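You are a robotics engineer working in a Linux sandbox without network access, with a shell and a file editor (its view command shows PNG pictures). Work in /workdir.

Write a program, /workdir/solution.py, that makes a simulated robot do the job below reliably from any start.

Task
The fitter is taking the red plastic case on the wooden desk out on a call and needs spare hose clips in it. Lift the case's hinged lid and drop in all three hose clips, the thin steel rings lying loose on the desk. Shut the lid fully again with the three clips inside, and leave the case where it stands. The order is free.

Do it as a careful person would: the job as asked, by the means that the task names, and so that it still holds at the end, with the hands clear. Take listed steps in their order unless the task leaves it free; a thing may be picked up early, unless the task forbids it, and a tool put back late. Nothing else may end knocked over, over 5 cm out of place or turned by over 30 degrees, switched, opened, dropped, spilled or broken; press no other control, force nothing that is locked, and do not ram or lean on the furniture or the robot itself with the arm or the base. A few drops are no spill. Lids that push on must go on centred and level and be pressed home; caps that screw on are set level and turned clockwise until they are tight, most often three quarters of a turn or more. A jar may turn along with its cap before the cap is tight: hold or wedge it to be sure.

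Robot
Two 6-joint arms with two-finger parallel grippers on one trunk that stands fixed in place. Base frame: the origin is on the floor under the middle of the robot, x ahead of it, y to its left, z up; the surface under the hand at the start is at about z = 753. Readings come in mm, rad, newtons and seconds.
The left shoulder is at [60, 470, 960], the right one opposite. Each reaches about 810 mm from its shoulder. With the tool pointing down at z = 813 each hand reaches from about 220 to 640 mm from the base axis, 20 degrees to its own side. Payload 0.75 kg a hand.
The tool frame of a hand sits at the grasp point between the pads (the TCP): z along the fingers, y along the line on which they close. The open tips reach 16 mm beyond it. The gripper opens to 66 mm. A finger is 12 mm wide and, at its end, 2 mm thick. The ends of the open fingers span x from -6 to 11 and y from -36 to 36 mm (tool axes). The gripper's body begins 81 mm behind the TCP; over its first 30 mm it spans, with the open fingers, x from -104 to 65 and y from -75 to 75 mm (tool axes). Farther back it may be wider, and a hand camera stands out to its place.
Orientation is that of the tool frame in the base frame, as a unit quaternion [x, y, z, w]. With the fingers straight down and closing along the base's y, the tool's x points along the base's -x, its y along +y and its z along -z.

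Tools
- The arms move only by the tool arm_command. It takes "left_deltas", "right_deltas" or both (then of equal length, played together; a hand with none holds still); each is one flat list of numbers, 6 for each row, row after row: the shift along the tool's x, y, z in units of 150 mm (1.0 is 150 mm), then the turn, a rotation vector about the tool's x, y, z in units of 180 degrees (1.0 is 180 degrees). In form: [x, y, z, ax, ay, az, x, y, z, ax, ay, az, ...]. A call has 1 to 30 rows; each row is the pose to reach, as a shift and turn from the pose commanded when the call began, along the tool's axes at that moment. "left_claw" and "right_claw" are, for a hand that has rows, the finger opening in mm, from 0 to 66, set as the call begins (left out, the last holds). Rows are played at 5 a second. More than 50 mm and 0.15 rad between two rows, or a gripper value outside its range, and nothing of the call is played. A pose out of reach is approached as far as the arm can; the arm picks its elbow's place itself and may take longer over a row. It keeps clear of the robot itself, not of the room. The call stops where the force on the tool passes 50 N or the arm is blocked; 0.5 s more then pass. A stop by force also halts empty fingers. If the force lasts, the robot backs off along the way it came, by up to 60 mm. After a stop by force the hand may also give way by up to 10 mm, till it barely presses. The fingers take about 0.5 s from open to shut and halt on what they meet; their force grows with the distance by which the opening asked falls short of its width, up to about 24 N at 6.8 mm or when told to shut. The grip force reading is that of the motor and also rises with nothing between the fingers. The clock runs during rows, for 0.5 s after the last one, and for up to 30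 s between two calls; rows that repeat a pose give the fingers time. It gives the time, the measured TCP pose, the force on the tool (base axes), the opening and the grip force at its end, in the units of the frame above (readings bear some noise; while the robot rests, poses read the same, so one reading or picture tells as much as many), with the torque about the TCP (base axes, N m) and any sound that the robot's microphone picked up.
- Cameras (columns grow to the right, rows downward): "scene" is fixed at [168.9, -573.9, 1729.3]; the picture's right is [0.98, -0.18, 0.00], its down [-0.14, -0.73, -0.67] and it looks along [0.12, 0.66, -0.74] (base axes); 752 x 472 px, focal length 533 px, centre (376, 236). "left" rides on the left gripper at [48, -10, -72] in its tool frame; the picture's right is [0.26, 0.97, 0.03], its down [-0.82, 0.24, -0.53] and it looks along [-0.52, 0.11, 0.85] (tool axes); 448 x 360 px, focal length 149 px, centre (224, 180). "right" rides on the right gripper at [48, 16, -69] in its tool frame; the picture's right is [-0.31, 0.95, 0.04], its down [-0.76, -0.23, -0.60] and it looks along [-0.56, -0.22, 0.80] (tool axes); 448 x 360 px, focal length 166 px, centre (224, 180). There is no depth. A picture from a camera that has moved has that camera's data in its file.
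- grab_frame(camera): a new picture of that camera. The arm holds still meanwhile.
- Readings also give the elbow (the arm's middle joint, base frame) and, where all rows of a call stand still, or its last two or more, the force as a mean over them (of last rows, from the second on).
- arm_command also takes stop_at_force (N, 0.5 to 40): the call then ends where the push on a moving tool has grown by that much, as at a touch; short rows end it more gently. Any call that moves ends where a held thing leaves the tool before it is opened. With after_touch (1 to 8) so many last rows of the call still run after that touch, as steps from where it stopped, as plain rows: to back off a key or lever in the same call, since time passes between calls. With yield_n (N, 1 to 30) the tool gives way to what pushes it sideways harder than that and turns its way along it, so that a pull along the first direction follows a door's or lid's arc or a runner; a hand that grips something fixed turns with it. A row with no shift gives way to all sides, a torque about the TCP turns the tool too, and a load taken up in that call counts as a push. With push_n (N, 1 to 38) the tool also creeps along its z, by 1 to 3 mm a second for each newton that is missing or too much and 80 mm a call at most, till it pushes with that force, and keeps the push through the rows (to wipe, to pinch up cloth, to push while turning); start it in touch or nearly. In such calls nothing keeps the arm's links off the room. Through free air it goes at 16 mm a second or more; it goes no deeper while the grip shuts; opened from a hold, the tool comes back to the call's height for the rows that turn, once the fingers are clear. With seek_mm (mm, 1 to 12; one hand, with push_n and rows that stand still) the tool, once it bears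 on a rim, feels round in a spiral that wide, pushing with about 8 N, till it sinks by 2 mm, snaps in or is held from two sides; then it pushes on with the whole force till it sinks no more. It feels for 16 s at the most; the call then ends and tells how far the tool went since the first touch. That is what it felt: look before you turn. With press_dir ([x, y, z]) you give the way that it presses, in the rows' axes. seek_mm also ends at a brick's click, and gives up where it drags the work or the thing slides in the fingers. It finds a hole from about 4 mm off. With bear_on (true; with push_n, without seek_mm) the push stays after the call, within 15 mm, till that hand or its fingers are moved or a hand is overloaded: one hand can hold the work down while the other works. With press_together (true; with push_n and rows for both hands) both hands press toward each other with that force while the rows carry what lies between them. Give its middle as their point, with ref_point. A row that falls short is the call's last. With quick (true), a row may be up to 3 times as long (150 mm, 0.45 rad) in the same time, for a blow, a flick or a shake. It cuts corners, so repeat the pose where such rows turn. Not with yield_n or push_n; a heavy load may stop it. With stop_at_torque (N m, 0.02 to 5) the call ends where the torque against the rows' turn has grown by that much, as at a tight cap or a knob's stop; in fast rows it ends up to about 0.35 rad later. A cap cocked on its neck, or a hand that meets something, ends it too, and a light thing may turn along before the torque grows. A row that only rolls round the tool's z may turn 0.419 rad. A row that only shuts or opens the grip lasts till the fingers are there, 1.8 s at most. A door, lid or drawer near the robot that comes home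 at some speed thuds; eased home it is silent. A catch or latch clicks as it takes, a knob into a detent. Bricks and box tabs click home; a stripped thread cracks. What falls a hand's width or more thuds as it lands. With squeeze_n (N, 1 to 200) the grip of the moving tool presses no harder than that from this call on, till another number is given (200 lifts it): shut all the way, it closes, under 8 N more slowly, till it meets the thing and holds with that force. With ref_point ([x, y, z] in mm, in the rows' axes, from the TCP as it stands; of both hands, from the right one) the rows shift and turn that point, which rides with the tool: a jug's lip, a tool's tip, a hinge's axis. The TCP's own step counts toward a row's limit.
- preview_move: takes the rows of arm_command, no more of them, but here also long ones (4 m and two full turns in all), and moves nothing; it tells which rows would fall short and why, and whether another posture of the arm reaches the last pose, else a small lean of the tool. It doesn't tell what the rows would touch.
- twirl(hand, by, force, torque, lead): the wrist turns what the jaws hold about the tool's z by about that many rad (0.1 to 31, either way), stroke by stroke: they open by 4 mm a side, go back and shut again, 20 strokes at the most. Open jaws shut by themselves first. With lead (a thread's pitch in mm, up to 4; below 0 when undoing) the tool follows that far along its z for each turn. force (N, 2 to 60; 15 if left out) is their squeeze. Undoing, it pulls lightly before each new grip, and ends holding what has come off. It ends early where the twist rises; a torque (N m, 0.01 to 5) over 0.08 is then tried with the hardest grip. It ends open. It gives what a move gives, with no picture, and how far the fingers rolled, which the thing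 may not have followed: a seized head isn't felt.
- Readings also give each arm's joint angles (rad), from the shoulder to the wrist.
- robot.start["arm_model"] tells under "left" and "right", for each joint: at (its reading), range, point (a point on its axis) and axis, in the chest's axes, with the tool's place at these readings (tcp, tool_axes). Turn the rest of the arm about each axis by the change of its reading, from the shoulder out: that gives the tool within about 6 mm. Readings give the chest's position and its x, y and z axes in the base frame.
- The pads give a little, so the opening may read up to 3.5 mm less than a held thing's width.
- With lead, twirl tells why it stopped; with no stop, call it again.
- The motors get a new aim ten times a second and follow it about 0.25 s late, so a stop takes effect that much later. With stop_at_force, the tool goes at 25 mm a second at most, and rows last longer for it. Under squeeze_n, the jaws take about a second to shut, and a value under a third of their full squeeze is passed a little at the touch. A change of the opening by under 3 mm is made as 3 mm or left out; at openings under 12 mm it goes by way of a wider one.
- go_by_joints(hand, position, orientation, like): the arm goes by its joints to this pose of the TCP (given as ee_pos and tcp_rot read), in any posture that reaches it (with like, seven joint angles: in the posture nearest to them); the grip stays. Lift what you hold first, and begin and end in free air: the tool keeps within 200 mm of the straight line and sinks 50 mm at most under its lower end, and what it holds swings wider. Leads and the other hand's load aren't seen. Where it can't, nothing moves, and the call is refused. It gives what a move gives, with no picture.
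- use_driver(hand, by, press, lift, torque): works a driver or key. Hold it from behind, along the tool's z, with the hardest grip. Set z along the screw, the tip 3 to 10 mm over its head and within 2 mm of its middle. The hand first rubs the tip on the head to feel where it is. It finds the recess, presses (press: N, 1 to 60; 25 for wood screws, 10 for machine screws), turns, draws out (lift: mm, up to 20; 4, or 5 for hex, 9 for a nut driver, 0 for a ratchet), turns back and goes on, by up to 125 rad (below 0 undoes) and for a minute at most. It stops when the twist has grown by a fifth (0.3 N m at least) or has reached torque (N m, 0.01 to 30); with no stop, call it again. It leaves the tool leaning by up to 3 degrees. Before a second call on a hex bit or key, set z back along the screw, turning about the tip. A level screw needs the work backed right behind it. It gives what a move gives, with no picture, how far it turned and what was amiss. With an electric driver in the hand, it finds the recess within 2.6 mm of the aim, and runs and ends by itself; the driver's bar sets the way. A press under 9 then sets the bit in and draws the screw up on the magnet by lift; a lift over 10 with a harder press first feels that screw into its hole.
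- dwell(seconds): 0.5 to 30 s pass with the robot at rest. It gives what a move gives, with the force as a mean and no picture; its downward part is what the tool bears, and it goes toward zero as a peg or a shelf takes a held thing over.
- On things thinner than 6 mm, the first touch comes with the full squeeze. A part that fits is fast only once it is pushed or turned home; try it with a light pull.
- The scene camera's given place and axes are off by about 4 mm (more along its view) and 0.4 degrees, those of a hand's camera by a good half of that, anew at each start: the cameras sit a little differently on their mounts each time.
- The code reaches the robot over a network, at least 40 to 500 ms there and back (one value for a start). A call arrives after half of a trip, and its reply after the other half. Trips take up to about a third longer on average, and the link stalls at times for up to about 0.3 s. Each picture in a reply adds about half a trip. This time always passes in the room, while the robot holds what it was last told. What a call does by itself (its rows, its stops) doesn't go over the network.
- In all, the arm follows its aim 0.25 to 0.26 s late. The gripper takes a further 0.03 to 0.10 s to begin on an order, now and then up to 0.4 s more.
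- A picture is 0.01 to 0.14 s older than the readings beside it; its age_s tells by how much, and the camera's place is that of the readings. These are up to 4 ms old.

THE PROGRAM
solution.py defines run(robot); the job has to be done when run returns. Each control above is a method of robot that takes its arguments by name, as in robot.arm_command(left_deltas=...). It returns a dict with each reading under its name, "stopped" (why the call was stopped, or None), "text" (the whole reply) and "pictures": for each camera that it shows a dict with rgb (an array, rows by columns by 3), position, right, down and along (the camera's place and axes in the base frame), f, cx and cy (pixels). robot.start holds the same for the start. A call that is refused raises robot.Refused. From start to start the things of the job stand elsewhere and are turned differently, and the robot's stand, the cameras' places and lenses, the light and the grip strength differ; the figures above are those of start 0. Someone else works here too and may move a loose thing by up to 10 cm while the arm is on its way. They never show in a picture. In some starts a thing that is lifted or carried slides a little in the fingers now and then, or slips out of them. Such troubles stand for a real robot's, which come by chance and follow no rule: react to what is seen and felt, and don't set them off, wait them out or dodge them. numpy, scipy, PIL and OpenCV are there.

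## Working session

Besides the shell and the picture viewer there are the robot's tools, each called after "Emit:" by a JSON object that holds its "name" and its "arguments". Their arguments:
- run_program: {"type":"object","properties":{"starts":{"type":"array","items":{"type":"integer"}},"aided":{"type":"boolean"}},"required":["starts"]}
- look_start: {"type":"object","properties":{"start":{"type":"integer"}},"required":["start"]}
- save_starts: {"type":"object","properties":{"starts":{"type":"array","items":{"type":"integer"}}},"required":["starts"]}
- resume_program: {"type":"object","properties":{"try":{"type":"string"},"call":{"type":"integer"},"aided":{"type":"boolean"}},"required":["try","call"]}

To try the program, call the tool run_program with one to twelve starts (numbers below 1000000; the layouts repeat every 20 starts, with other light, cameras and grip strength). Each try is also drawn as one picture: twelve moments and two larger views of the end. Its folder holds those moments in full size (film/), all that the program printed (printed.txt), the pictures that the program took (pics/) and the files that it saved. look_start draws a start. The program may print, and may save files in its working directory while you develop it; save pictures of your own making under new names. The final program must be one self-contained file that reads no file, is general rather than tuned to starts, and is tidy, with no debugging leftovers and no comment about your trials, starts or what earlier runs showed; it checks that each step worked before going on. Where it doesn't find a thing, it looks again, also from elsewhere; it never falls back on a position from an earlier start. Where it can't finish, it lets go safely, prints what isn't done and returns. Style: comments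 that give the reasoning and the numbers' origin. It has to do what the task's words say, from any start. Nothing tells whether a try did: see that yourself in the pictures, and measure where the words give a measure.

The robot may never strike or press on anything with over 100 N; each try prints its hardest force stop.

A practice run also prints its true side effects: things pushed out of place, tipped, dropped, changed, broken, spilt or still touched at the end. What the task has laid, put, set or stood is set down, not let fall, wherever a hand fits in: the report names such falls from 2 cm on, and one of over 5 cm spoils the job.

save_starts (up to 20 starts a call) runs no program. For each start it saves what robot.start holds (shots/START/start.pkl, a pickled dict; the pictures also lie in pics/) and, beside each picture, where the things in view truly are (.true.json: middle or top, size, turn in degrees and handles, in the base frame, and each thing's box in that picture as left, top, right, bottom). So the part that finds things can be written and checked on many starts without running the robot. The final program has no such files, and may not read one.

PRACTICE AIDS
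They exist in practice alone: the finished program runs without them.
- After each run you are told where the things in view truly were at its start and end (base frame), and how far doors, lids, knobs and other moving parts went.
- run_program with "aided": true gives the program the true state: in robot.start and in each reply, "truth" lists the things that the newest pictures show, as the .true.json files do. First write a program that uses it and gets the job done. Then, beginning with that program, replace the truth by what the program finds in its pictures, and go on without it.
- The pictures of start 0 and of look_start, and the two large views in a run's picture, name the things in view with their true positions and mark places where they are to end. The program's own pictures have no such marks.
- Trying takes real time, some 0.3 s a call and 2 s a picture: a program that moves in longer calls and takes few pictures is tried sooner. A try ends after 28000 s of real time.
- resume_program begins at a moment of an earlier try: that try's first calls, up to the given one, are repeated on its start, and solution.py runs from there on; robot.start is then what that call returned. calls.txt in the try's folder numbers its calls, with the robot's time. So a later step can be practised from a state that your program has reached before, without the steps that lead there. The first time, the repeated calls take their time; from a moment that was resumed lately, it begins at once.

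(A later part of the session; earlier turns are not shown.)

```bash
cd /workdir; cat src/e_room.py src/f_lid.py
```

```text
# ---------------------------------------------------------------- clearance

TIP = np.array([3.0, 0.0, 16.0])    # the middle of the finger ends, in the tool frame
CAMERA = np.array([47.0, 0.0, -70.0])   # about where the hands' cameras sit


def finger_points(opening, sides=(-1, 1)):
    """The fingers' edges, measured off side views: wedges that flare by about 20 degrees."""
    return np.array([[2 + x * (6.5 + 0.31 * s), y * (opening / 2 + outer * (2 + 0.36 * s)), 16 - s]
                     for s in np.arange(0, 66, 4) for x in (-1, 1) for y in sides for outer in (0, 1)])


BODY_POINTS = np.vstack([
    box_corners((-19, 19), np.linspace(-75, 75, 7), (-78,)),                  # rail
    box_corners((-25, 0, 25), np.linspace(-75, 75, 7), (-104,)),
    box_corners((40, 59), (-24, 0, 24), (-62, -82)),                          # hand camera
    box_corners((-113, -90, -65), (-24, 24), (-92, -115, -140)),              # housing opposite
    [[30 * np.cos(a), 30 * np.sin(a), z] for a in np.arange(8) * np.pi / 4
     for z in np.linspace(-230, -130, 6)]])                                   # motor and wrist


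def box_distance(points, origin, axes, low, high):
    """Distance of the nearest point from a box, negative inside it."""
    local = (points - origin) @ axes
    out = np.maximum(np.asarray(low) - local, local - np.asarray(high))
    return (np.linalg.norm(np.maximum(out, 0), axis=1) + np.minimum(out.max(1), 0)).min()


def lid_distance(points, case):
    L, r = case.length, case.ROUND
    slab = box_distance(points, case.hinge, case.lid_axes, L * np.array([r - 1, r - case.HALF_WIDTH, r]),
                        L * np.array([-r, case.HALF_WIDTH - r, case.LID_TOP - r])) - r * L
    return min(slab, box_distance(points, case.hinge, case.lid_axes, L * case.TAB[0], L * case.TAB[-1]))


def base_distance(points, case):
    return box_distance(points, case.origin, case.axes, case.length * case.BASE[0], case.length * case.BASE[-1])


def wall_distance(points, case):
    """Like base_distance, for points in or over the open case."""
    x, y, z = ((points - case.origin) @ case.axes / case.length).T
    inward = np.minimum(0.5 - np.abs(x), case.HALF_WIDTH - np.abs(y)) - case.WALL
    return case.length * np.maximum(inward, z - case.RIM).min()


def clearance(arm, p, R, case, slack=0.0):
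    """Room in mm round the hand's body and the forearm; very negative if the arm cannot take the pose."""
    if not arm.can_take(*arm.as_read(p, R), slack):
        return -1000.0
    body = p + BODY_POINTS @ R.T
    forearm = np.linspace(*arm.elbow_and_wrist(p, R), 10)
    # The robot's own platform, triangulated in scene pictures, reaches to x = 190 and z = 850.
    platform = box_distance(body, 0, np.eye(3), (-200, -600, 805), (190, 600, 850))
    # A mug and books stand along the back of the desk, so plans that stay away from there are better.
    clutter = min(box_distance(body, case.desk * UP, np.eye(3), (600, 320, 0), (1000, 800, 105)),
                  box_distance(body, case.desk * UP, np.eye(3), (735, -200, 0), (1000, 800, 80)))
    return min(platform, 16 + max(clutter, 0), body[:, 2].min() - case.desk, base_distance(body, case),
               lid_distance(body, case), lid_distance(forearm, case) - 38)


def air(arm, p, R, case):
    """Like clearance, for a hand on its way whose fingers are not to touch anything either."""
    fingers = p + finger_points(66) @ R.T
    return min(clearance(arm, p, R, case, 9), base_distance(fingers, case), lid_distance(fingers, case))


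def path_room(arm, poses, case, slack=0.0):
    return min(clearance(arm, p, R, case, slack) for p, R in [poses[0], *subdivide(poses, 35, 0.3)])


def best_plan(plans, room, least, complaint):
    """Of (cost, plan) pairs, the plan with most room less its cost.  Room beyond 30 mm, which
    covers the hand's error, earns nothing."""
    best, merit = None, -np.inf
    for cost, plan in sorted(plans, key=lambda pair: pair[0]):
        if 30 - cost <= merit:
            break
        free = min(room(plan), 30)
        if free >= least and free - cost > merit:
            best, merit = plan, free - cost
    if best is None:
        raise GiveUp(complaint)
    return best


def choose_rest(arm, eye):
    """A pose high over the arm's own side of the desk in which it hides the least of the desk's
    middle from the scene camera at `eye`."""
    sight_lines = unit(box_corners(np.linspace(300, 720, 8), np.linspace(-160, 240, 8), (DESK, DESK + 90)) - eye)

    def hidden(pose):
        p, R = pose
        joints = [arm.shoulder, *arm.elbow_and_wrist(p, R), p + R @ [-80, 0, -115], p]
        links = np.linspace(joints[:-1], joints[1:], 8).reshape(-1, 1, 3) - eye
        # The links are up to 55 mm thick from their axes; a few per cent hidden do no harm.
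        return max((np.linalg.norm(np.cross(links, sight_lines), axis=-1).min(0) < 55).mean(), 0.03)

    poses = [(arm.shoulder + out * heading(arm.side * rad(waist)) + up * UP, tool_frame(0, 0, arm.side * rad(waist)))
             for waist, out, up in ((0, 240, 200), (0, 260, 40), (25, 260, 40), (25, 400, 40), (45, 400, 40))]
    return min(poses, key=hidden)


def retreat(arm, case):
    """Back off along the fingers and go to the rest pose, by the way that keeps farthest from the case."""
    p, R = arm.true_pose

    def risk(way):
        poses = way + arm.way_to_rest(*way[-1])
        return sum(max(45 - air(arm, *pose, case), 0) ** 2 for pose in poses) + len(way)

    ways = []
    for back, rise, aside in itertools.product((60, 30, 0), (0, 60, 130), (0, 80, 160)):
        corners = p + np.cumsum([[0, 0, 0], -back * R[:, 2], rise * UP, [0, aside * arm.side, 0]], 0)
        way = subdivide([(corner, R) for corner in corners], 31, 1)
        if all(arm.can_take(*arm.as_read(*pose), slack=1) for pose in way):
            ways.append(way)
    if ways:
        arm.go(min(ways, key=risk), step=40)
    arm.jump(*arm.rest)
    if arm.opening < 60:
        arm.grip(66)
    arm.error = np.zeros(6)


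def sight(arm, case, doubt=0.02):
    """Look at the case with a hand's camera.  This gives the hand's error against the case, and
    the case with the lid's angle as seen; `doubt` (rad) is how far that may be off beforehand."""
    view = arm.look()

    def fit(error, angle, spread, searches):
        return fit_outline(lambda v: (case.with_angle(v[6]), view.moved(v)), [*error, angle],
                           [*HAND_DOUBT, spread], searches)

    angles = {max(case.angle + k * 2.5 * doubt, 0) for k in (-1, 0, 1)}
    fits = [fit(arm.error, angle, doubt, searches) for angle in angles
            for searches in ((25, 14, 7, 4, 2.5), (8, 4, 2.5))]
    values, share = max(fits, key=lambda f: f[1] - 0.012 * abs(f[0][6] - case.angle) / doubt)
    # An error beyond what hand and scene camera can have together means that the case has been moved.
    if share < 0.6 or np.linalg.norm(values[:3]) > 55 or np.linalg.norm(values[3:6]) > rad(11):
        raise GiveUp("the case is not where it was seen before")
    if values[6] < LATCHED:
        values = np.r_[fit(values[:6], 0, 0.001, (8, 4, 2.5))[0][:6], 0]
    arm.error = values[:6]
    return case.with_angle(values[6])


HAND_DOUBT = [10, 10, 10, 0.07, 0.07, 0.07]     # the readings are off by some mm and 2 to 6 degrees


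def fit_dies(view, case):
    """The hand's error from its view into the open case, and whether the dies were found to give it."""
    fits = [fit_outline(lambda v: (Dies(case, v[6]), view.moved(v)),
                        [x, y, 0, 0, 0, 0, Dies.RADIUS], [*HAND_DOUBT, 1])
            for x in (0, -18, 18) for y in (0, -18, 18)]
    values, share = max(fits, key=lambda f: f[1] - np.linalg.norm(f[0][:3]) / 200)
    return values[:6] * (share > 0.55), share > 0.55


def scene_view(robot):
    return View(robot.grab_frame(camera="scene")["pictures"]["scene"])


def start_over(arms, case, opening=66.0):
    """Let go, take the hands away, and see how the case and its lid stand now."""
    for arm in 3 * arms:
        if not arm.resting:
            with contextlib.suppress(GiveUp):
                arm.grip(np.clip(arm.opening, opening, 66))
            with contextlib.suppress(GiveUp):
                retreat(arm, case)
    if not all(arm.resting for arm in arms):
        raise GiveUp("a hand cannot get clear")
    return follow_case(scene_view(arms[0].robot), case)


# ---------------------------------------------------------------- the lid

LATCHED = rad(1.7)      # a latched lid stands under 0.3 degrees, a free one rests on its catch at over 2.5


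class Fork:
    """An open hand that lies on its side and comes at the lid from the arm's own side, one finger
    under it and one over it.  It never clamps the lid, so the hand's errors do not drag the case."""

    def __init__(self, arm, skew, lean, flatten=0.0):
        """`skew`: degrees from the lid's length; `lean`: from its normal, plus `flatten` times its angle."""
        self.arm, self.skew, self.lean, self.flatten = arm, rad(skew), rad(lean), flatten
        self.edge = [-0.86, arm.side * Case.HALF_WIDTH, 0]      # about 5 cm from the front corner

    def pose(self, case, spot, below, depth):
        """The lower pad `below` a spot of the lid, with its end `depth` mm past it."""
        side, lean = self.arm.side, self.lean + self.flatten * case.angle
        R = case.lid_axes @ tool_frame(-side * self.skew, lean, side * (np.pi / 2 - self.skew))
        return case.lid(spot) - below * case.lid_axes[:, 2] - R @ [0, side * 33, TIP[2] - depth], R

    def at_tab(self, case, below=0.0):
        return self.pose(case, [case.TAB_FRONT + 0.012, self.arm.side * case.TAB_HALF, case.TAB_UNDER], below, 16)

    def at_edge(self, case, below=0.0, out=0.0, depth=25.0):
        p, R = self.pose(case, self.edge, below, depth)
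        return p - out * self.inward(case), R

    def inward(self, case):
        return -self.arm.side * case.axes[:, 1]

    def room(self, case, pose):
        p, R = pose
        return min(clearance(self.arm, p, R, case), 12, base_distance(p + finger_points(66) @ R.T, case) + 6,
                   lid_distance(p + finger_points(66, [-self.arm.side]) @ R.T, case) + 4)


def plan_tab(arm, case):
    """The fork that has most room at the tab.  A flatter one pushes the case aside less, and the
    forearm's roll, which is near its limit here, needs a reserve for corrections."""
    def merit(fork):
        raised, pose = case.with_angle(rad(7)), fork.at_tab(case, 10)
        room = min(fork.room(case, pose), fork.room(raised, fork.at_tab(raised)))
        return room + 6 * fork.lean - 25 * max(abs(arm.joints(*pose)[3]) - 2.78, 0)

    fork = max((Fork(arm, skew, lean) for skew in range(50, 81, 5) for lean in range(60, 86, 5)), key=merit)
    if merit(fork) < -10:       # a smaller overlap with the platform is within the scene camera's error
        raise GiveUp("the lid's tab is out of reach")
    return fork


def plan_swing(arms, case, tops):
    """A fork on the lid's side edge that can follow it up to one of the angles `tops`, and that angle.
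    At a lean of 75 degrees the lower finger's back is about level, so it fits over the base's rim.
    Flattening it as the lid rises keeps the wrist nearer to the shoulder."""
    plans = []
    for arm, skew, flatten, top in itertools.product(arms, (60, 70, 80, 100, 110), (0, 0.25, 0.45), tops):
        fork, shut = Fork(arm, skew, 75, flatten), case.with_angle(0)
        stations = [case.with_angle(a) for a in np.linspace(rad(5), top, 8)]
        room = min(fork.room(shut, fork.at_edge(shut, depth=0)) + 6, *[fork.room(c, fork.at_edge(c)) for c in stations])
        if room > 2 and all(arm.can_take(*fork.at_edge(c, out=90), slack=0.5) for c in stations):
            strain = max(arm.stretch(*fork.at_edge(stations[-1])) - 545, 0) / 8 + 10 * flatten
            cost = strain + abs(skew - 78) / 7 + np.linalg.norm(case.hinge - arm.shoulder) / 100
            plans.append((np.degrees(top) + room / 2 - cost, fork, top))
    if not plans:
        raise GiveUp("the lid's edge is out of reach")
    return max(plans, key=lambda plan: plan[0])[1:]


def pull_tab(fork, case):
    """Slip a finger under the tab and pull up with about the 13 N that lift the case's front."""
    arm = fork.arm
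    p, R = fork.at_tab(case, 10)
    arm.jump(p - 90 * R[:, 2] + 200 * UP, R)
    arm.move([(p - 90 * R[:, 2] + 60 * UP, R)], claw=66)
    for back, above in ((45, 12), (22, 3)):
        p, R = fork.at_tab(sight(arm, case), 10)
        arm.go([(p - back * R[:, 2] + above * UP, R)], step=15)
    case = sight(arm, case)
    arm.go([fork.at_tab(case, 10), fork.at_tab(case)], step=6)
    arm.push([16 * UP], 4)
    for _ in range(3):
        if arm.force[2] > -25:      # 12 to 15 N of the reading are the shoulder's friction
            arm.push([4 * UP], 4)


def hold_base(fork, case, preload):
    """Slide a fingertip down the lid's side till its edge catches on the base's rim in the 2 mm seam.
    `preload` is how far (mm) it is commanded into the wall.  True if it caught or the lid is free."""
    arm, inward = fork.arm, fork.inward(case)
    for out, above in ((25, 26), (7, 12)):
        arm.go([fork.at_edge(case, -above, out, depth=0)], step=12)
        if sight(arm, case).angle > LATCHED:
            return True

    def off_seam():
        p, R = arm.true_pose
        corners = p + box_corners((-7, 9), (arm.side * 33,), (TIP[2] + 1,)) @ R.T
        corners -= case.lid(fork.edge)
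        return (corners @ inward).max(), corners[:, 2].mean()

    depth, height = off_seam()
    arm.push([(preload - depth) * inward + min(5 - height, 0) * UP, -14 * UP], 1.2)
    return sight(arm, case).angle > LATCHED or off_seam()[1] > -6


def unlatch(edge, tab, case):
    """Get the lid over its catch.  The catch can be stronger than the case is heavy, so one
    hand holds the base down while the other one lifts the tab.  Ends with the tab held up."""
    # The steeper the finger, the better its edge holds; the other finger leaves the lid 11 mm to rise.
    lean = np.degrees(np.arcsin(((case.LID_TOP + case.HINGE - case.RIM) * case.length + 11) / 66))
    pawl = max((Fork(edge.arm, skew, lean) for skew in (80, 90, 70, 100, 60)),
               key=lambda fork: min(fork.room(case, fork.at_edge(case, depth=0)), 2))
    pull_tab(tab, case)
    for preload in (7, 9, 11):
        case = sight(edge.arm, case)
        if case.angle < LATCHED:
            if hold_base(pawl, case, preload):
                # Closing raises the lower finger without the shoulder's friction nearing the force limit.
                tab.arm.grip(40)
                case = sight(edge.arm, case)
                for opening in (28, 18, 18):
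                    if case.angle < LATCHED and edge.arm.force[2] < 29:
                        edge.arm.push([-6 * UP - edge.inward(case)], 2)
                        tab.arm.grip(opening)
                        case = sight(edge.arm, case)
            edge.arm.go([pawl.at_edge(case, -8, 8, depth=0), pawl.at_edge(case, -25, 60, depth=0)], step=10)
            case = sight(edge.arm, case.with_angle(case.angle + 0.02))
        if case.angle > LATCHED:
            return case
        tab.arm.grip(66)
    raise GiveUp("the lid's catch did not let go")


def beside_lid(fork, case, doubt):
    """Bring the fork next to the lid's edge and look."""
    p, R = fork.at_edge(case, -50 * (case.angle < 0.3), out=100)
    fork.arm.jump(p + max(1000 - p[2], 0) * UP, R)
    fork.arm.move([(p, R)], claw=66)
    return sight(fork.arm, case, doubt)


def enter_edge(fork, case):
    """Put the fork round the lid's edge, its lower finger midway between rim and lid if these are close."""
    def below():
        return min(0.44 * case.length * case.angle - 4, 9)

    for out in (60, 36):
        fork.arm.go([fork.at_edge(case, below() - 0.3 * (out - 30), out)], step=12)
        case = sight(fork.arm, case)
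    fork.arm.go([fork.at_edge(case, below(), 26), fork.at_edge(case, below())], step=6)
    return case


def swing_up(fork, case, angle):
    """Take the lid along its arc.  From 25 degrees on the pad also creeps away from the hinge,
    so that its friction cancels the backward push that would otherwise slide the case."""
    path = []
    for station in (case.with_angle(a) for a in np.linspace(case.angle, angle, 16)[1:]):
        p, R = fork.at_edge(station)
        path.append((p - 26 * max(station.angle - rad(25), 0) * station.lid_axes[:, 0], R))
    fork.arm.go(path, step=14)
    p = path[-1][0] - 10 * station.lid_axes[:, 2]
    fork.arm.go([(p, R), (p - 90 * fork.inward(case), R)], step=12)
    return sight(fork.arm, station)


def open_lid(arms, case):
    if case.angle > rad(45):
        return case
    edge, top = plan_swing(arms, case, rad([55, 51, 47]))
    case = beside_lid(edge, case, 0.04)
    helper = None
    if case.angle < rad(4):
        helper = plan_tab(next(arm for arm in arms if arm is not edge.arm), case)
        case = unlatch(edge, helper, case)
    case = enter_edge(edge, case)
    if helper:
        helper.arm.grip(66)
        helper.arm.go([helper.at_tab(case.with_angle(rad(1)), 6)], step=8)
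        retreat(helper.arm, case)
    case = swing_up(edge, case, top)
    retreat(edge.arm, case)
    if case.angle < top - rad(8):
        raise GiveUp("the lid did not stay open")
    return case


def lower_lid(arms, case):
    edge = plan_swing(arms, case, [case.angle - rad(2)])[0]
    case = enter_edge(edge, beside_lid(edge, case, 0.03))
    arc = [case.with_angle(a) for a in np.linspace(case.angle, rad(13), 16)[1:]]
    edge.arm.go([edge.at_edge(station, 9) for station in arc], step=14)
    case = sight(edge.arm, arc[-1]).with_angle(rad(3.5))
    edge.arm.go([edge.at_edge(case), edge.at_edge(case, out=45)], step=6)
    retreat(edge.arm, case)
    return case


def press_lid(arms, case):
    """Press the lid's front down with the shut fingertips till the catch clicks."""
    def pose(arm, R, angle, above=0.0):
        return case.with_angle(angle).lid([-0.88, arm.side * 0.1, case.LID_TOP]) - R @ TIP + above * UP, R

    def room(plan):
        # The command goes up to 50 mm into the lid, and has to be within reach there, too.
        p, R = pose(*plan, 0, -50)
        reach = plan[0].can_take(p + 15 * heading(plan[0].bearing(p)), R)
        return path_room(plan[0], [pose(*plan, 0, 130), pose(*plan, 0)], case.with_angle(0)) if reach else -np.inf

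    front = case.lid([-0.88, 0, 0])
    plans = [(lean + 0.02 * abs(twist), (arm, tool_frame(arm.bearing(front), rad(lean), arm.bearing(front) + rad(twist))))
             for arm in arms for lean in range(0, 41, 4) for twist in (0, -45, 45)]
    arm, R = best_plan(plans, room, 15, "the lid's front is out of reach")
    arm.jump(*pose(arm, R, 0, 160))
    arm.go([pose(arm, R, 0, 130)])
    sight(arm, case, 0.04)
    arm.go([pose(arm, R, rad(2.5), 10), pose(arm, R, rad(2.5))], claw=0, step=10)
    clicked, spot = False, arm.p
    for step in (16, 8, 8, 8, 6, 6, 6):     # the catch takes up to 28 N; some 7 N of the reading are friction
        if not clicked and arm.force[2] < 40:
            # The soft arm slides outward by about a sixth of each step, which would drag the case along.
            back = (spot - arm.p) * [1, 1, 0] - step / 6 * heading(arm.bearing(spot))
            clicked = "click" in arm.push([back - step * UP], 3)
    arm.go([pose(arm, R, 0, 60)], step=15)
    retreat(arm, case)
    return clicked


def shut_lid(arms, case):
    if case.angle > rad(12):
        case = lower_lid(arms, case)
    clicked = press_lid(arms, case)
    edge = plan_swing(arms, case, [rad(10)])[0]
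    case = beside_lid(edge, case.with_angle(0), 0.02)
    retreat(edge.arm, case)
    if case.angle > LATCHED:
        raise GiveUp("the lid has not latched")
    return case
```

```bash
cd /workdir; cat src/g_clip.py src/h_job.py; cat dev/wrap.py dev/full.py dev/inj.py
```

```text
# ---------------------------------------------------------------- moving the clips

CLIPS = 3
LOOK_HEIGHTS = (140, 70, 26)    # of the fingertips, on the way down to a clip
RELEASE = 20.0                  # opening that lets a ring's wall go
FLOOR = 5.0                     # thickness of the case's floor
LANE = -0.155                   # midway between the first two rows of dies, in case lengths


class Pinch:
    """A grip on a ring's wall, one finger inside and one outside.  Unlike a grip across the ring it
    leaves the same 15 mm of play for every size, and it works from any direction."""

    def __init__(self, arm, R, side):
        self.arm, self.R, self.side = arm, R, side
        self.outward = side * unit(R[:, 1] * [1, 1, 0])

    def opening(self, ring):
        return min(2 * ring.radius, 34)

    def pose(self, ring, height=0.0):
        """With the fingertips `height` over the desk.  Till just below the rim, the last stretch follows
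        the camera's line of sight to the fingertips, so that a wrong range does not put them beside it."""
        sight_line = self.R @ (TIP - CAMERA)
        slope = sight_line[:2] / sight_line[2]
        slope *= min(1, 0.6 / (np.linalg.norm(slope) + 1e-9))
        near = min(height, LOOK_HEIGHTS[-1])
        over_rim = near - CLIP_HEIGHT
        tip = ring.centre + ring.radius * self.outward + [*(slope * max(over_rim, -4)), over_rim]
        return tip - self.R @ TIP + (height - near) * self.R[:, 2] / self.R[2, 2], self.R

    def held(self, ring):
        """The lower rim of the gripped ring, in the tool frame."""
        return (ring.centre + ring.radius * COMPASS - CLIP_HEIGHT * UP - self.pose(ring)[0]) @ self.R

    def room(self, ring, others, case, reserve=12.0):
        """Room in mm round the hand on its way down, if that leaves a `reserve` of reach for corrections."""
        p, R = self.pose(ring)
        if not self.arm.can_take(p + reserve * unit(p - self.arm.shoulder), R):
            return -np.inf
        fingers = p + finger_points(self.opening(ring)) @ R.T
        spread = self.pose(ring, LOOK_HEIGHTS[-1])[0] + finger_points(66) @ R.T
        tip = p + R @ TIP + self.opening(ring) / 2 * self.outward
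        top = self.pose(ring, LOOK_HEIGHTS[0])
        return min(path_room(self.arm, [(p, R), top], case),
                   *[air(self.arm, *pose, case) for pose in self.arm.way_to_rest(*top)[:4]],
                   base_distance(np.vstack([fingers, spread]), case) + 12,
                   *[max(np.linalg.norm((tip - other.centre)[:2]) - other.radius, 4) for other in others])


def plan_pinch(arms, ring, others, case, misses):
    """The pinch with enough room that leans and turns the hand least; after a miss, another one."""
    plans = []
    for arm, twist, lean, side in itertools.product(arms, range(-135, 136, 15), range(-28, 43, 7), (-1, 1)):
        yaw = arm.bearing(ring.centre) + rad(twist)
        cost = 0.4 * abs(lean) + 0.06 * abs(twist - (0, 60, -60)[misses % 3])
        plans.append((cost, Pinch(arm, tool_frame(yaw, rad(lean), yaw), side)))
    return best_plan(plans, lambda pinch: pinch.room(ring, others, case), 3, "a clip is out of reach")


def plan_drop(pinch, ring, case):
    """Poses that take a held ring from its place on the desk to just over the case's floor.

    The lane between the first two rows of dies is free, and the open lid does not overhang it.
    A small ring goes to the end of the lane, which leaves the middle to the larger ones.
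    """
    arm, held = pinch.arm, pinch.held(ring)
    spot = case.base([LANE, arm.side * (0.22 if ring.radius < 17.5 else 0.08), 0])
    outward = arm.bearing(spot)
    start = pinch.pose(ring, case.RIM * case.length + 35)
    plans = []
    for lean, twist, swing in itertools.product(range(0, 43, 6), range(-150, 151, 15), (-25, 0, 25)):
        R = tool_frame(outward + rad(swing), rad(lean), outward + rad(twist))
        change, rim = R @ pinch.R.T, held @ R.T
        cost = np.degrees(0.3 * np.arccos(min(change[2, 2], 1)) + 0.04 * np.linalg.norm(rotvec(change)))
        on_desk = spot - [*rim[:, :2].mean(0), rim[:, 2].min()]
        over = on_desk + (case.RIM * case.length + 28) * UP
        if arm.can_take(*arm.as_read(over + 8 * heading(outward), R)):
            # The ring's lowest point stops a little short of the floor, which allows for the hand's error.
            plans += [(cost + aside / 100 + (short - 8) / 2,
                       [start, (over + aside * arm.side * case.axes[:, 1], R), (over, R),
                        (on_desk + (FLOOR + short) * UP, R)]) for aside in (0, 110, 200) for short in (8, 16)]

    def room(path):
        p, R = path[-1]
        inside = min(wall_distance(p + finger_points(RELEASE) @ R.T, case) + 15, clearance(arm, p, R, case) + 10)
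        return inside if inside < least else min(inside, path_room(arm, path[:3], case, 0.7))

    least = min(15, max(clearance(arm, *start, case, 0.7), 0))     # the hand has come down through the start
    return best_plan(plans, room, least, "the inside of the case is out of reach")


def same_ring(view, ring, reach, size_doubt=1.25):
    """A ring in a closer view, in which a finger may hide a part of it."""
    seen = [r for r in find_rings(view, ring.centre, (reach, reach), 0.42)
            if 1 / size_doubt < r.radius / ring.radius < size_doubt]
    if not seen:
        raise GiveUp("a clip is no longer where it was seen")
    return max(seen, key=lambda r: r.score - np.linalg.norm(r.centre - ring.centre) / 100)


def close_in(arms, ring, others, case, misses):
    """Come down on a ring in stages.  Returns the pinch, and the ring where the hand's own camera
    puts it, so that the error of the hand's position cancels out."""
    for _ in range(2):
        pinch, expected = plan_pinch(arms, ring, others, case, misses), ring.centre
        arm, R = pinch.arm, pinch.R
        arm.jump(*pinch.pose(ring, LOOK_HEIGHTS[0] + 30))
        arm.go([pinch.pose(ring, LOOK_HEIGHTS[0])], step=20)
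        first = arm.look()
        ring = same_ring(first, ring, 50, 2.0)
        if pinch.room(ring, others, case, 0) > (-10 if np.linalg.norm(ring.centre - expected) < 35 else 15):
            break
        arm.jump(*arm.rest)     # this pinch does not fit where the ring has turned out to be
    else:
        raise GiveUp("a clip does not stay where it was seen")
    for height in LOOK_HEIGHTS[1:]:
        arm.go([pinch.pose(ring, height)], step=20)
        views = first, arm.look()
        far, near = (same_ring(view.moved(arm.error), ring, 20) for view in views)
        arm.error = arm.error + [0, 0, 0, *near.camera_tilt(far)]
        if np.linalg.norm(arm.error) > rad(9):
            raise GiveUp("a clip has moved")
        far, near = (same_ring(view.moved(arm.error), near, 25) for view in views)
        pinch, ring = Pinch(arm, turn(arm.error[3:]) @ R, pinch.side), near.ranged(far)
    return pinch, ring


def holds_clip(arm):
    """Empty jaws shut to 0 mm, on a clip's curved wall to about 3, on its screw to about 11."""
    return 0.8 < arm.opening < 16


def check_hold(arm):
    if not holds_clip(arm):
        raise GiveUp("there is no clip between the fingers")


def pick_up(pinch, ring):
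    """Feel down to the desk in small steps, since the arm is as stiff as 4 N/mm near its shoulder."""
    arm = pinch.arm
    arm.grip(pinch.opening(ring))
    arm.go([pinch.pose(ring, height) for height in (22, 7)], step=4)
    touch = min(arm.force[2], 9) + 5        # friction alone reads 5 to 9 N on the way down
    for _ in range(8):
        if arm.force[2] < touch:
            arm.push([-2.5 * UP], 3)
    arm.move([(arm.p + UP, arm.R)])         # pads that bear on the desk would not slide shut
    arm.grip(0)
    check_hold(arm)


def put_in(arm, path, case):
    """Carry the clip low over the case's wall and let it go just above the floor."""
    *way, over, (p, R) = path
    way_back = [arm.within_reach(*arm.as_read(*pose)) for pose in [over, *way[::-1]]] + [(arm.p + 3 * UP, arm.R)]
    try:
        arm.go([*way, over], step=20)
        check_hold(arm)
        arm.error, sure = fit_dies(arm.look(), case)
        if not sure:    # the case may have been moved; going by the scene camera takes a wider margin
            now = follow_case(scene_view(arm.robot), case)
            arm.error[:3], p = case.base([LANE, 0, 0]) - now.base([LANE, 0, 0]), p + 10 * UP
        arm.go([over, (p, R)], step=12)
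    except GiveUp:
        if holds_clip(arm) and np.linalg.norm(arm.p - way_back[-1][0]) > 15:
            arm.move(way_back, step=20)     # set it down where it was rather than let it fall
        raise
    arm.grip(RELEASE)
    arm.go([over], step=15)


def peek(arm, spot, case):
    """A view of a spot from about 25 cm, with the spot in the clear part of the hand's picture.
    None if this arm cannot get there."""
    def room(pose):
        return min(clearance(arm, *pose, case), *[air(arm, *way, case) for way in [pose, *arm.way_to_rest(*pose)]])

    outward, plans = arm.bearing(spot), []
    for lean, twist in itertools.product(range(-20, 51, 10), range(-90, 91, 30)):
        R = tool_frame(outward, rad(lean), outward + rad(twist))
        plans.append((0.3 * abs(lean) + 0.05 * abs(twist), (spot - R @ [10, 0, 185], R)))
    try:
        pose = best_plan(plans, room, 15, "there is no place to look from")
    except GiveUp:
        return None
    arm.jump(*pose)
    view = arm.look()
    arm.jump(*arm.rest)
    return view


def lies_on_desk(ring, case):
    """Unlike a mug or a disc, a ring has the same hue inside as outside; close to the case that must not be red."""
    tint = np.ptp(np.log((ring.colours[0] + 15) / (ring.colours[1] + 15)))
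    margin = 5 if redness(ring.colours[0]) < 0.27 else 35
    return tint < 0.3 and base_distance(ring.centre[None], case) > margin and 230 < ring.centre[0] < 770


def search_desk(arms, scene, case, ignored):
    """The clips on the desk, by the scene camera or, if that shows none, by the hands' cameras."""
    def on_desk(view, middle, reach):
        return [ring for ring in find_rings(view, middle, reach, 0.52) if lies_on_desk(ring, case) and not ignored(ring)]

    middle = np.array([500, case.origin[1], case.desk + CLIP_HEIGHT])
    rings = on_desk(scene, middle, (270, 600))
    for aside, ahead, arm in itertools.product((230, 430), (-130, 70), arms):
        spot = middle + [ahead, arm.side * aside, 0]
        if not rings and (view := peek(arm, spot, case)):
            rings = on_desk(view, spot, (220, 220))
    return rings


def count_inside(arms, case):
    """How many clips are seen between the dies in the case; the second hand looks only if it has to."""
    places = []
    for arm in arms:
        if len(places) < CLIPS and (view := peek(arm, case.base([LANE, 0, 0]), case)):
            view = view.moved(fit_dies(view, case)[0])
            for ring in find_rings(view, case.origin + (FLOOR + CLIP_HEIGHT) * UP, [case.length / 2] * 2, 0.45):
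                taken = np.vstack([Dies(case).middles, *places])
                if wall_distance(ring.centre[None], case) > 5 and np.linalg.norm(taken - ring.centre, axis=1).min() > 27:
                    places.append(ring.centre)
    return len(places)


def stow_clips(arms, case):
    """Move clips from the desk into the open case.  Returns the case and how many are inside."""
    delivered, missed = 0, []

    def misses(ring):
        return sum(np.linalg.norm(ring.centre - place) < 30 for place in missed)

    for _ in range(14):
        scene = scene_view(arms[0].robot)
        case = follow_case(scene, case)
        # A faint ring that came to nothing once is most likely none.
        rings = search_desk(arms, scene, case, lambda ring: misses(ring) >= (4 if ring.score > 0.65 else 1))
        rings.sort(key=misses)
        if not rings:
            break       # a clip that slipped out of the fingers may have fallen into the case
        try:
            pinch, ring = close_in(arms, rings[0], rings[1:], case, misses(rings[0]))
            path = plan_drop(pinch, ring, case)
            pick_up(pinch, ring)
            put_in(pinch.arm, path, case)
            delivered += 1
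            retreat(pinch.arm, case)
            if delivered >= CLIPS and count_inside(arms, case) >= CLIPS:
                return case, CLIPS
        except GiveUp as trouble:
            print(f"{trouble}; looking again")
            missed.append(rings[0].centre)
            case = start_over(arms, case, RELEASE)
    return case, max(delivered, count_inside(arms, case))     # a clip that leans on another one is hard to see


# ---------------------------------------------------------------- the job

def locate_case(arms):
    """Find the case with the scene camera or, failing that, with a hand's camera from above."""
    case = find_case(scene_view(arms[0].robot))
    for arm in arms:
        if case is None:
            inward = -arm.side * np.pi / 2
            arm.jump(np.array([430.0, 30 + 150.0 * arm.side, 1100.0]), tool_frame(inward, rad(22), inward))
            case = find_case(arm.look())
            arm.jump(*arm.rest)
    if case is None:
        raise GiveUp("the case is nowhere to be seen")
    return case


def persist(step, arms, case):
    """Try a step up to three times, each time from a fresh look.  Returns the case and whether it worked."""
    for _ in range(3):
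        try:
            return step(arms, case), True
        except GiveUp as trouble:
            print(f"{trouble}; looking again")
            case = start_over(arms, case)
    return case, False


def do_job(arms, undone):
    """Open the lid, stow the clips and shut the lid, keeping the dict `undone` up to date."""
    case = locate_case(arms)
    undone["lid"] = "the lid is not shut"
    case, opened = persist(open_lid, arms, case)
    if opened:
        case, inside = stow_clips(arms, case)
        undone["clips"] = f"only {inside} of the {CLIPS} clips are known to be in the case"
        if inside >= CLIPS:
            del undone["clips"]
    if persist(shut_lid, arms, case)[1]:
        del undone["lid"]


def run(robot):
    readings = dict(robot.start)
    arms = [Arm(robot, readings, name) for name in ("right", "left")]
    eye = np.array(robot.start["pictures"]["scene"]["position"], float)
    undone = {"clips": "the clips are not all in the case"}
    try:
        for arm in arms:
            arm.rest = choose_rest(arm, eye)
            arm.look()      # sets the camera's place right
            arm.jump(*arm.rest)
        do_job(arms, undone)
    except GiveUp as trouble:   # only raised this far with the hands open and empty
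        print(f"Stopping: {trouble}.")
    print("Not done: " + "; ".join(undone.values()) if undone else "The clips are in the case and its lid is shut.")

import pickle
np.set_printoptions(precision=1, suppress=True, linewidth=170)
class Rec:
    def __init__(s,robot): s.r=robot; s.start=robot.start; s.log=[]; s.Refused=robot.Refused; s.truth=robot.start.get('truth')
    def __getattr__(s,n):
        def f(**kw):
            r=getattr(s.r,n)(**kw); s.log.append((n,kw,r))
            if r.get('truth'): s.truth=r['truth']
            for l in r['text'].split('\n'):
                if not any(l.startswith(k) for k in ('time','left','right','chest','taken','truth')) and l.strip(): print('   >>',len(s.log),l[:200])
            return r
        return f
    def save(s): pickle.dump((s.start,s.log),open('log.pkl','wb'))
def truecase(th):
    l=[t for t in th if 'lid' in t['name']][0]
    H=np.array(l['handles'][0]); P=np.array(l['pivot']); d=P-H
    yaw=np.arctan2(d[1],d[0]); L=np.linalg.norm(d)/1.031
    o=P-heading(yaw)*L/2
    return Case([o[0],o[1],P[2]-0.166*L,yaw,L,np.radians(l['now'])])
G={}
_run=run; _sight=sight; _fit=fit_outline; _cl=close_in; _so=start_over
def fit_outline(*a,**k):
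    r=_fit(*a,**k); G['sh']=max(G.get('sh',0),r[1]); return r
def note(*a):
    G['f'].write(' '.join(map(str,(len(G['rb'].log),)+a))+'\n'); G['f'].flush()
def sight(arm,case,*a,**k):
    G['sh']=0; e0=arm.error
    try: c=_sight(arm,case,*a,**k)
    except GiveUp: note('sight failed %.2f'%G['sh']); raise
    finally: G['rb'].log[-1][2]['dbg']=(case.values,e0,arm.error,a)
    note(arm.name[0],'%.2f a%.1f'%(G['sh'],np.degrees(c.angle)),'err',arm.error[:3],np.degrees(arm.error[3:]),'F',np.round(arm.readings['left_wrist_force']),np.round(arm.readings['right_wrist_force']))
    return c
def close_in(arms,ring,*a):
    p,r=_cl(arms,ring,*a); note('ring',r.centre,r.centre-ring.centre,'r%.1f/%.1f sc%.2f'%(r.radius,ring.radius,r.score),'tilt',np.degrees(p.arm.error[3:])); return p,r
_pu=pick_up
def pick_up(p,r):
    try: _pu(p,r)
    finally: note('pick off',(p.arm.p-p.pose(r)[0])@p.R,'open',p.arm.opening)
def start_over(arms,case,*a):
    G['sh']=0; c=_so(arms,case,*a); note('follow %.2f'%G['sh'],(c.values-case.values)*[1,1,1,57,1,57]); return c
_sd=fit_dies; _ci=count_inside; _fr=find_rings
def fit_dies(view,case):
    G['sh']=0; r=_sd(view,case); note('dies %.2f'%G['sh'],r[0][:3],np.degrees(r[0][3:])); G['rb'].log[-1][2]['dies']=(case.values,r[0]); return r
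def find_rings(view,mid,reach,*a):
    r=_fr(view,mid,reach,*a)
    if reach[0]>60: note('rings',*['%s r%.0f %.2f;'%(x.centre[:2].round(),x.radius,x.score) for x in r])
    return r
_print=print
def print(*a):
    _print(*a)
    if 'f' in G: note('PRINT',*a)
_send=Arm.send
def send(self,*a,**k):
    try: return _send(self,*a,**k)
    finally: G['rb'].log[-1][2]['aim']=self.aim
Arm.send=send
def run(robot):
    rb=G['rb']=Rec(robot); G['f']=open('notes.txt','w')
    try: _run(rb)
    finally: rb.save()
_lc=locate_case; _cl2=close_in; _pi=put_in; _fc=find_case; _run2=run
def run(robot):
    G['rng']=np.random.default_rng(int(np.asarray(robot.start['pictures']['scene']['rgb']).sum())); G['n']=0; G['m']=0
    G['blind']=G['rng'].random()<0.35
    _run2(robot)
def find_case(view):
    if G['blind'] and view.tcp is None: note('INJ blind'); return None
    c=_fc(view); note('find',c and c.values); return c
def locate_case(arms):
    c=_lc(arms); g=G['rng']
    if G['blind']: return c
    d=np.r_[g.uniform(25,100)*heading(g.uniform(0,6.28)),g.uniform(-.2,.2)*(g.random()<.5),0,0]; note('INJ case',d*[1,1,1,57,1,1]); return Case(c.values+d)
def close_in(arms,ring,*a):
    G['n']+=1; g=G['rng']
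    if G['n']==1:
        ring=copy.copy(ring); d=g.uniform(30,90)*heading(np.sign(ring.centre[1])*g.uniform(0.5,2.6)); ring.centre=ring.centre+d; note('INJ ring',d)
    return _cl2(arms,ring,*a)
def put_in(arm,path,case):
    G['m']+=1; g=G['rng']
    if G['m'] in (1,3):
        w=subdivide([arm.true_pose,*path[:3]],20,1); k=g.integers(2,len(w)); arm.go(w[:k],step=20); arm.grip(14); arm.grip(0); note('INJ slip',arm.p)
        path=w[k:]+path[2:]
    return _pi(arm,path,case)
```

```bash
cd /workdir; ls runs | tail -30; for s in 221 226 213 239; do echo == $s; cat runs/032_start$s/printed.txt | head -40; done
```

```text
029_start211
029_start212
030_start203
030_start204
030_start205
030_start210
030_start213
030_start214
030_start215
030_start216
030_start217
030_start218
030_start219
030_start228
031_start213
031_start221
031_start223
031_start226
031_start227
031_start232
031_start236
031_start239
032_start213
032_start221
032_start223
032_start226
032_start227
032_start232
032_start236
032_start239
== 221
a clip is no longer where it was seen; looking again
   >> 62 heard: thud
there is no clip between the fingers; looking again
there is no clip between the fingers; looking again
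   >> 199 heard: click
Not done: only 2 of the 3 clips are known to be in the case
== 226
there is no clip between the fingers; looking again
there is no clip between the fingers; looking again
   >> 179 heard: click
Not done: only 2 of the 3 clips are known to be in the case
== 213
a move of the right arm was refused; looking again
there is no clip between the fingers; looking again
there is no clip between the fingers; looking again
   >> 224 heard: click
The clips are in the case and its lid is shut.
== 239
the case is not where it was seen before; looking again
a clip is no longer where it was seen; looking again
there is no clip between the fingers; looking again
a clip is no longer where it was seen; looking again
   >> 113 stopped in row 11 (right hand): the held thing left the tool; the commanded pose is now the measured one
the right arm was held up; looking again
   >> 196 heard: click
The clips are in the case and its lid is shut.
```

```bash
cd /workdir; cat runs/032_start221/notes.txt | cut -c1-200; cat dev/vc.py dev/lg.py dev/smoke.py dev/ed.py
```

```text
5 find [572.4 -29.1 750.2  -0.1 350.3   0. ]
5 INJ case [  5.1 -50.3   0.    0.    0.    0. ]
8 r 0.86 a0.0 err [ 20.2 -18.7  -1.4] [ 0.5  3.  -0.5] F [ 2. -0.  5.] [ 4. -0.  5.]
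11 l 0.96 a0.0 err [ 26.  -30.8  -4.7] [ 1.6 -2.   0.1] F [-7.  8.  9.] [ 4. -1.  6.]
13 l 0.94 a0.0 err [ 26.1 -30.4  -3.8] [ 1.4 -2.   0.1] F [-5.  5.  9.] [5. 0. 5.]
15 l 0.92 a0.0 err [ 26.  -30.8  -3.2] [ 1.7 -2.6 -0.2] F [-6.  9.  8.] [ 5. -1.  4.]
21 r 0.93 a3.1 err [ 23.1 -20.9   1.2] [0.2 3.4 0.2] F [  9. -11. -21.] [3. 0. 6.]
23 r 0.91 a3.0 err [ 24.  -22.3   1.6] [0.2 3.3 0. ] F [ 10. -10. -20.] [ 1. -2.  5.]
25 r 0.96 a3.0 err [ 24.1 -22.9   1.6] [0.1 3.2 0. ] F [ 10. -10. -18.] [-11.  -5.   8.]
34 r 0.85 a54.8 err [ 31.8 -23.4   1. ] [-0.7  5.7  0.5] F [ 3. -1. -8.] [21.  2. -2.]
37 rings [576. -32.] r17 0.87; [465. -27.] r17 0.86; [440. 247.] r20 0.83; [580.  36.] r16 0.72; [689.  30.] r15 0.66; [466.  40.] r15 0.64; [458. -95.] r17 0.60;
37 INJ ring [-67.7  55.3   0. ]
40 PRINT a clip is no longer where it was seen; looking again
44 follow 0.78 [ 0.1 -0.   0.   0.   0.  -0. ]
45 rings [576. -32.] r17 0.87; [465. -27.] r17 0.86; [440. 247.] r20 0.83; [580.  36.] r16 0.71; [689.  29.] r15 0.67; [466.  40.] r15 0.63; [458. -95.] r17 0.60;
52 ring [423.8 235.8 756.4] [-16.4 -11.   -4.9] r20.1/19.9 sc0.92 tilt [-0.6 -0.6  0.2]
60 pick off [-1.3  0.3 -1.6] open 6.7
62 PRINT    >> 62 heard: thud
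63 INJ slip [444.4 183.2 854.6]
64 PRINT there is no clip between the fingers; looking again
69 follow 0.79 [-0.   0.1  0.  -0.   0.   0. ]
70 rings [576. -32.] r17 0.87; [465. -27.] r17 0.85; [442. 219.] r20 0.83; [580.  36.] r16 0.72; [689.  29.] r15 0.68; [466.  40.] r15 0.64; [458. -95.] r17 0.61;
77 ring [425.  206.2 755.7] [-17.1 -13.1  -5.5] r20.3/19.9 sc0.82 tilt [-0.6 -0.4  0.2]
84 pick off [-1.8  0.8 -3.3] open 2.5
86 dies 0.74 [17.3 11.1 -0.7] [ 0.  -1.5 -1.6]
93 rings [520.   4.] r20 0.87; [576. -32.] r17 0.87; [465. -27.] r17 0.86; [580.  36.] r16 0.73; [689.  29.] r15 0.66; [466.  40.] r15 0.65; [458. -95.] r17 0.61;
96 rings [ 363. -364.] r15 0.81; [ 519. -246.] r25 0.68;
103 ring [ 361.2 -371.3  754.4] [-1.5 -7.6 -6.8] r15.3/14.9 sc0.94 tilt [-1.2  0.   0. ]
110 pick off [-3.2  1.1 -4.3] open 3.4
114 INJ slip [ 451.2 -209.7  852.6]
115 PRINT there is no clip between the fingers; looking again
120 follow 0.78 [-0.  0.  0. -0.  0. -0.]
121 rings [576. -32.] r17 0.87; [520.   4.] r20 0.87; [465. -27.] r17 0.86; [580.  36.] r16 0.73; [689.  29.] r15 0.67; [466.  40.] r15 0.63; [458. -95.] r17 0.61;
124 rings [ 519. -247.] r25 0.67;
131 ring [ 519.7 -258.1  757.5] [  0.9 -11.3  -3.7] r24.9/24.9 sc0.89 tilt [-1.3  0.3 -0.1]
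140 pick off [ 0.7  0.6 -0.7] open 3.4
143 dies 0.79 [21.5 14.6 -3.5] [-0.9  0.3 -2.4]
150 rings [575. -32.] r17 0.88; [520.   4.] r20 0.86; [465. -27.] r17 0.86; [517. -56.] r25 0.85; [580.  36.] r16 0.73; [689.  30.] r15 0.67; [466.  40.] r15 0.64; [458. -95.] r17 0.61;
153 rings
156 rings [510.   0.] r20 0.71; [576.  33.] r20 0.53;
159 rings [ 549. -108.] r19 0.94; [ 667. -112.] r17 0.61; [670. -39.] r17 0.58;
162 rings [512. -11.] r20 0.86; [457.  22.] r17 0.63; [572.  24.] r14 0.53;
165 rings
168 rings
171 rings
174 rings
177 dies 0.92 [25.  19.  -5.8] [-0.1  1.3 -1.7]
177 rings [524.   5.] r19 0.93; [465. -88.] r18 0.93; [522. -54.] r24 0.92; [472. -20.] r18 0.90; [581. -26.] r15 0.68; [586.  44.] r17 0.67; [694.  38.] r17 0.60; [576. -93.] r15 0.50;
180 dies 0.94 [19.1 12.6 -2.5] [-0.4 -2.1 -1.7]
180 rings [473.  44.] r17 0.85; [523.   5.] r19 0.83; [472. -23.] r16 0.81; [521. -54.] r24 0.72; [462. -75.] r19 0.65; [672. -94.] r21 0.52; [674. -29.] r19 0.51; [586.  39.] r15 0.50; [564. -82.] r1
183 r 0.80 a51.1 err [ 16.7  27.  -11.1] [-0.9  3.8 -0.3] F [13. -1.  7.] [-7. -2. -7.]
185 r 0.85 a53.4 err [27.7 27.6 -5.8] [-1.1  5.   0.1] F [12. -1.  7.] [24.  2.  2.]
187 r 0.90 a53.7 err [28.4 26.4 -4.7] [-1.1  5.   0.1] F [12. -1.  7.] [-8. -2.  2.]
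191 r 0.92 a15.0 err [25.3 26.4  3.9] [0.2 4.4 0.3] F [13. -1.  7.] [4. 0. 5.]
197 r 1.00 a4.2 err [30.9 17.9 -1.1] [-1.4  1.5 -2.8] F [11. -1.  7.] [24. 27.  8.]
199 PRINT    >> 199 heard: click
206 r 0.93 a0.0 err [21.3 27.8 -0.4] [0.3 3.2 0.1] F [12. -1.  8.] [-10.  -2.   6.]
208 PRINT Not done: only 2 of the 3 clips are known to be in the case
# view pictures by call number
import sys,pickle; sys.path.insert(0,'dev')
from tr import *
ims=[]
k=float(sys.argv[1])
for run,idx in zip(sys.argv[2::2],sys.argv[3::2]):
    s,log=pickle.load(open(f'runs/{run}/log.pkl','rb'))
    for i in eval('['+idx+']'):
        while log[i-1][0]!="grab_frame": i-=1
        n,kw,r=log[i-1]; im=np.asarray(r['pictures'][kw['camera']]['rgb'])
        ims.append(label(cv2.resize(im,None,fx=k,fy=k,interpolation=cv2.INTER_CUBIC),f'{run} {i}'))
grid(ims,max(1,min(len(ims),int(1900/max(i.shape[1] for i in ims)))),'dev/m2.png')
import pickle,numpy as np,sys
np.set_printoptions(precision=1,suppress=True,linewidth=200)
r=sys.argv[1]; rng=eval(sys.argv[2]) if len(sys.argv)>2 else range(9999)
s,log=pickle.load(open(f'runs/{r}/log.pkl','rb'))
for i,(n,kw,x) in enumerate(log):
    if n in('arm_command','go_by_joints') and i+1 in rng:
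        a='left' if 'left_deltas' in kw or kw.get('hand')=='left' else 'right'
        print(i+1,n[:3],a[0],x['time'],np.array(x[a+'_ee_pos']),'lead',x['aim'][0]-x[a+'_ee_pos'] if 'aim' in x else '','F',np.array(x[a+'_wrist_force']),kw.get(a+'_claw',''),x[a+'_opening'],x[a+'_gripper_force'],(x['stopped'] or '')[:90])
import sys,pickle,glob
g={}; exec(compile(''.join(open(f).read() for f in sorted(glob.glob('src/*.py'))),'src','exec'),g)
s,log=pickle.load(open(f'runs/{sys.argv[1]}/log.pkl','rb'))
class R:
    start=s; i=0
    class Refused(Exception): pass
    def __getattr__(me,n):
        def f(**kw):
            if n=='grab_frame':
                while not(log[me.i][0]==n and log[me.i][1]==kw): me.i+=1
                me.i+=1
                if me.i<len(log) and log[me.i][0]==n and log[me.i][1]==kw=={'camera':'scene'}: me.i+=1
                return log[me.i-1][2]
            if me.i<len(log) and log[me.i][0]!='grab_frame': me.i+=1; me.last=log[me.i-1][2]
            return me.last
        return f
g['run'](R())
def sub(f,a,b):
    p=f if '/' in f else 'src/'+f
    s=open(p).read(); assert s.count(a)==1,(f,a,s.count(a)); open(p,'w').write(s.replace(a,b))
def between(f,a,b,new):
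    p=f if '/' in f else 'src/'+f
    s=open(p).read(); i=s.index(a); j=s.index(b,i) if b else len(s); open(p,'w').write(s[:i]+new+s[j:])
```

```bash
cd /workdir; python dev/vc.py 1.25 032_start221 121,150,153,159,165,171
```

```text
(no output)
```

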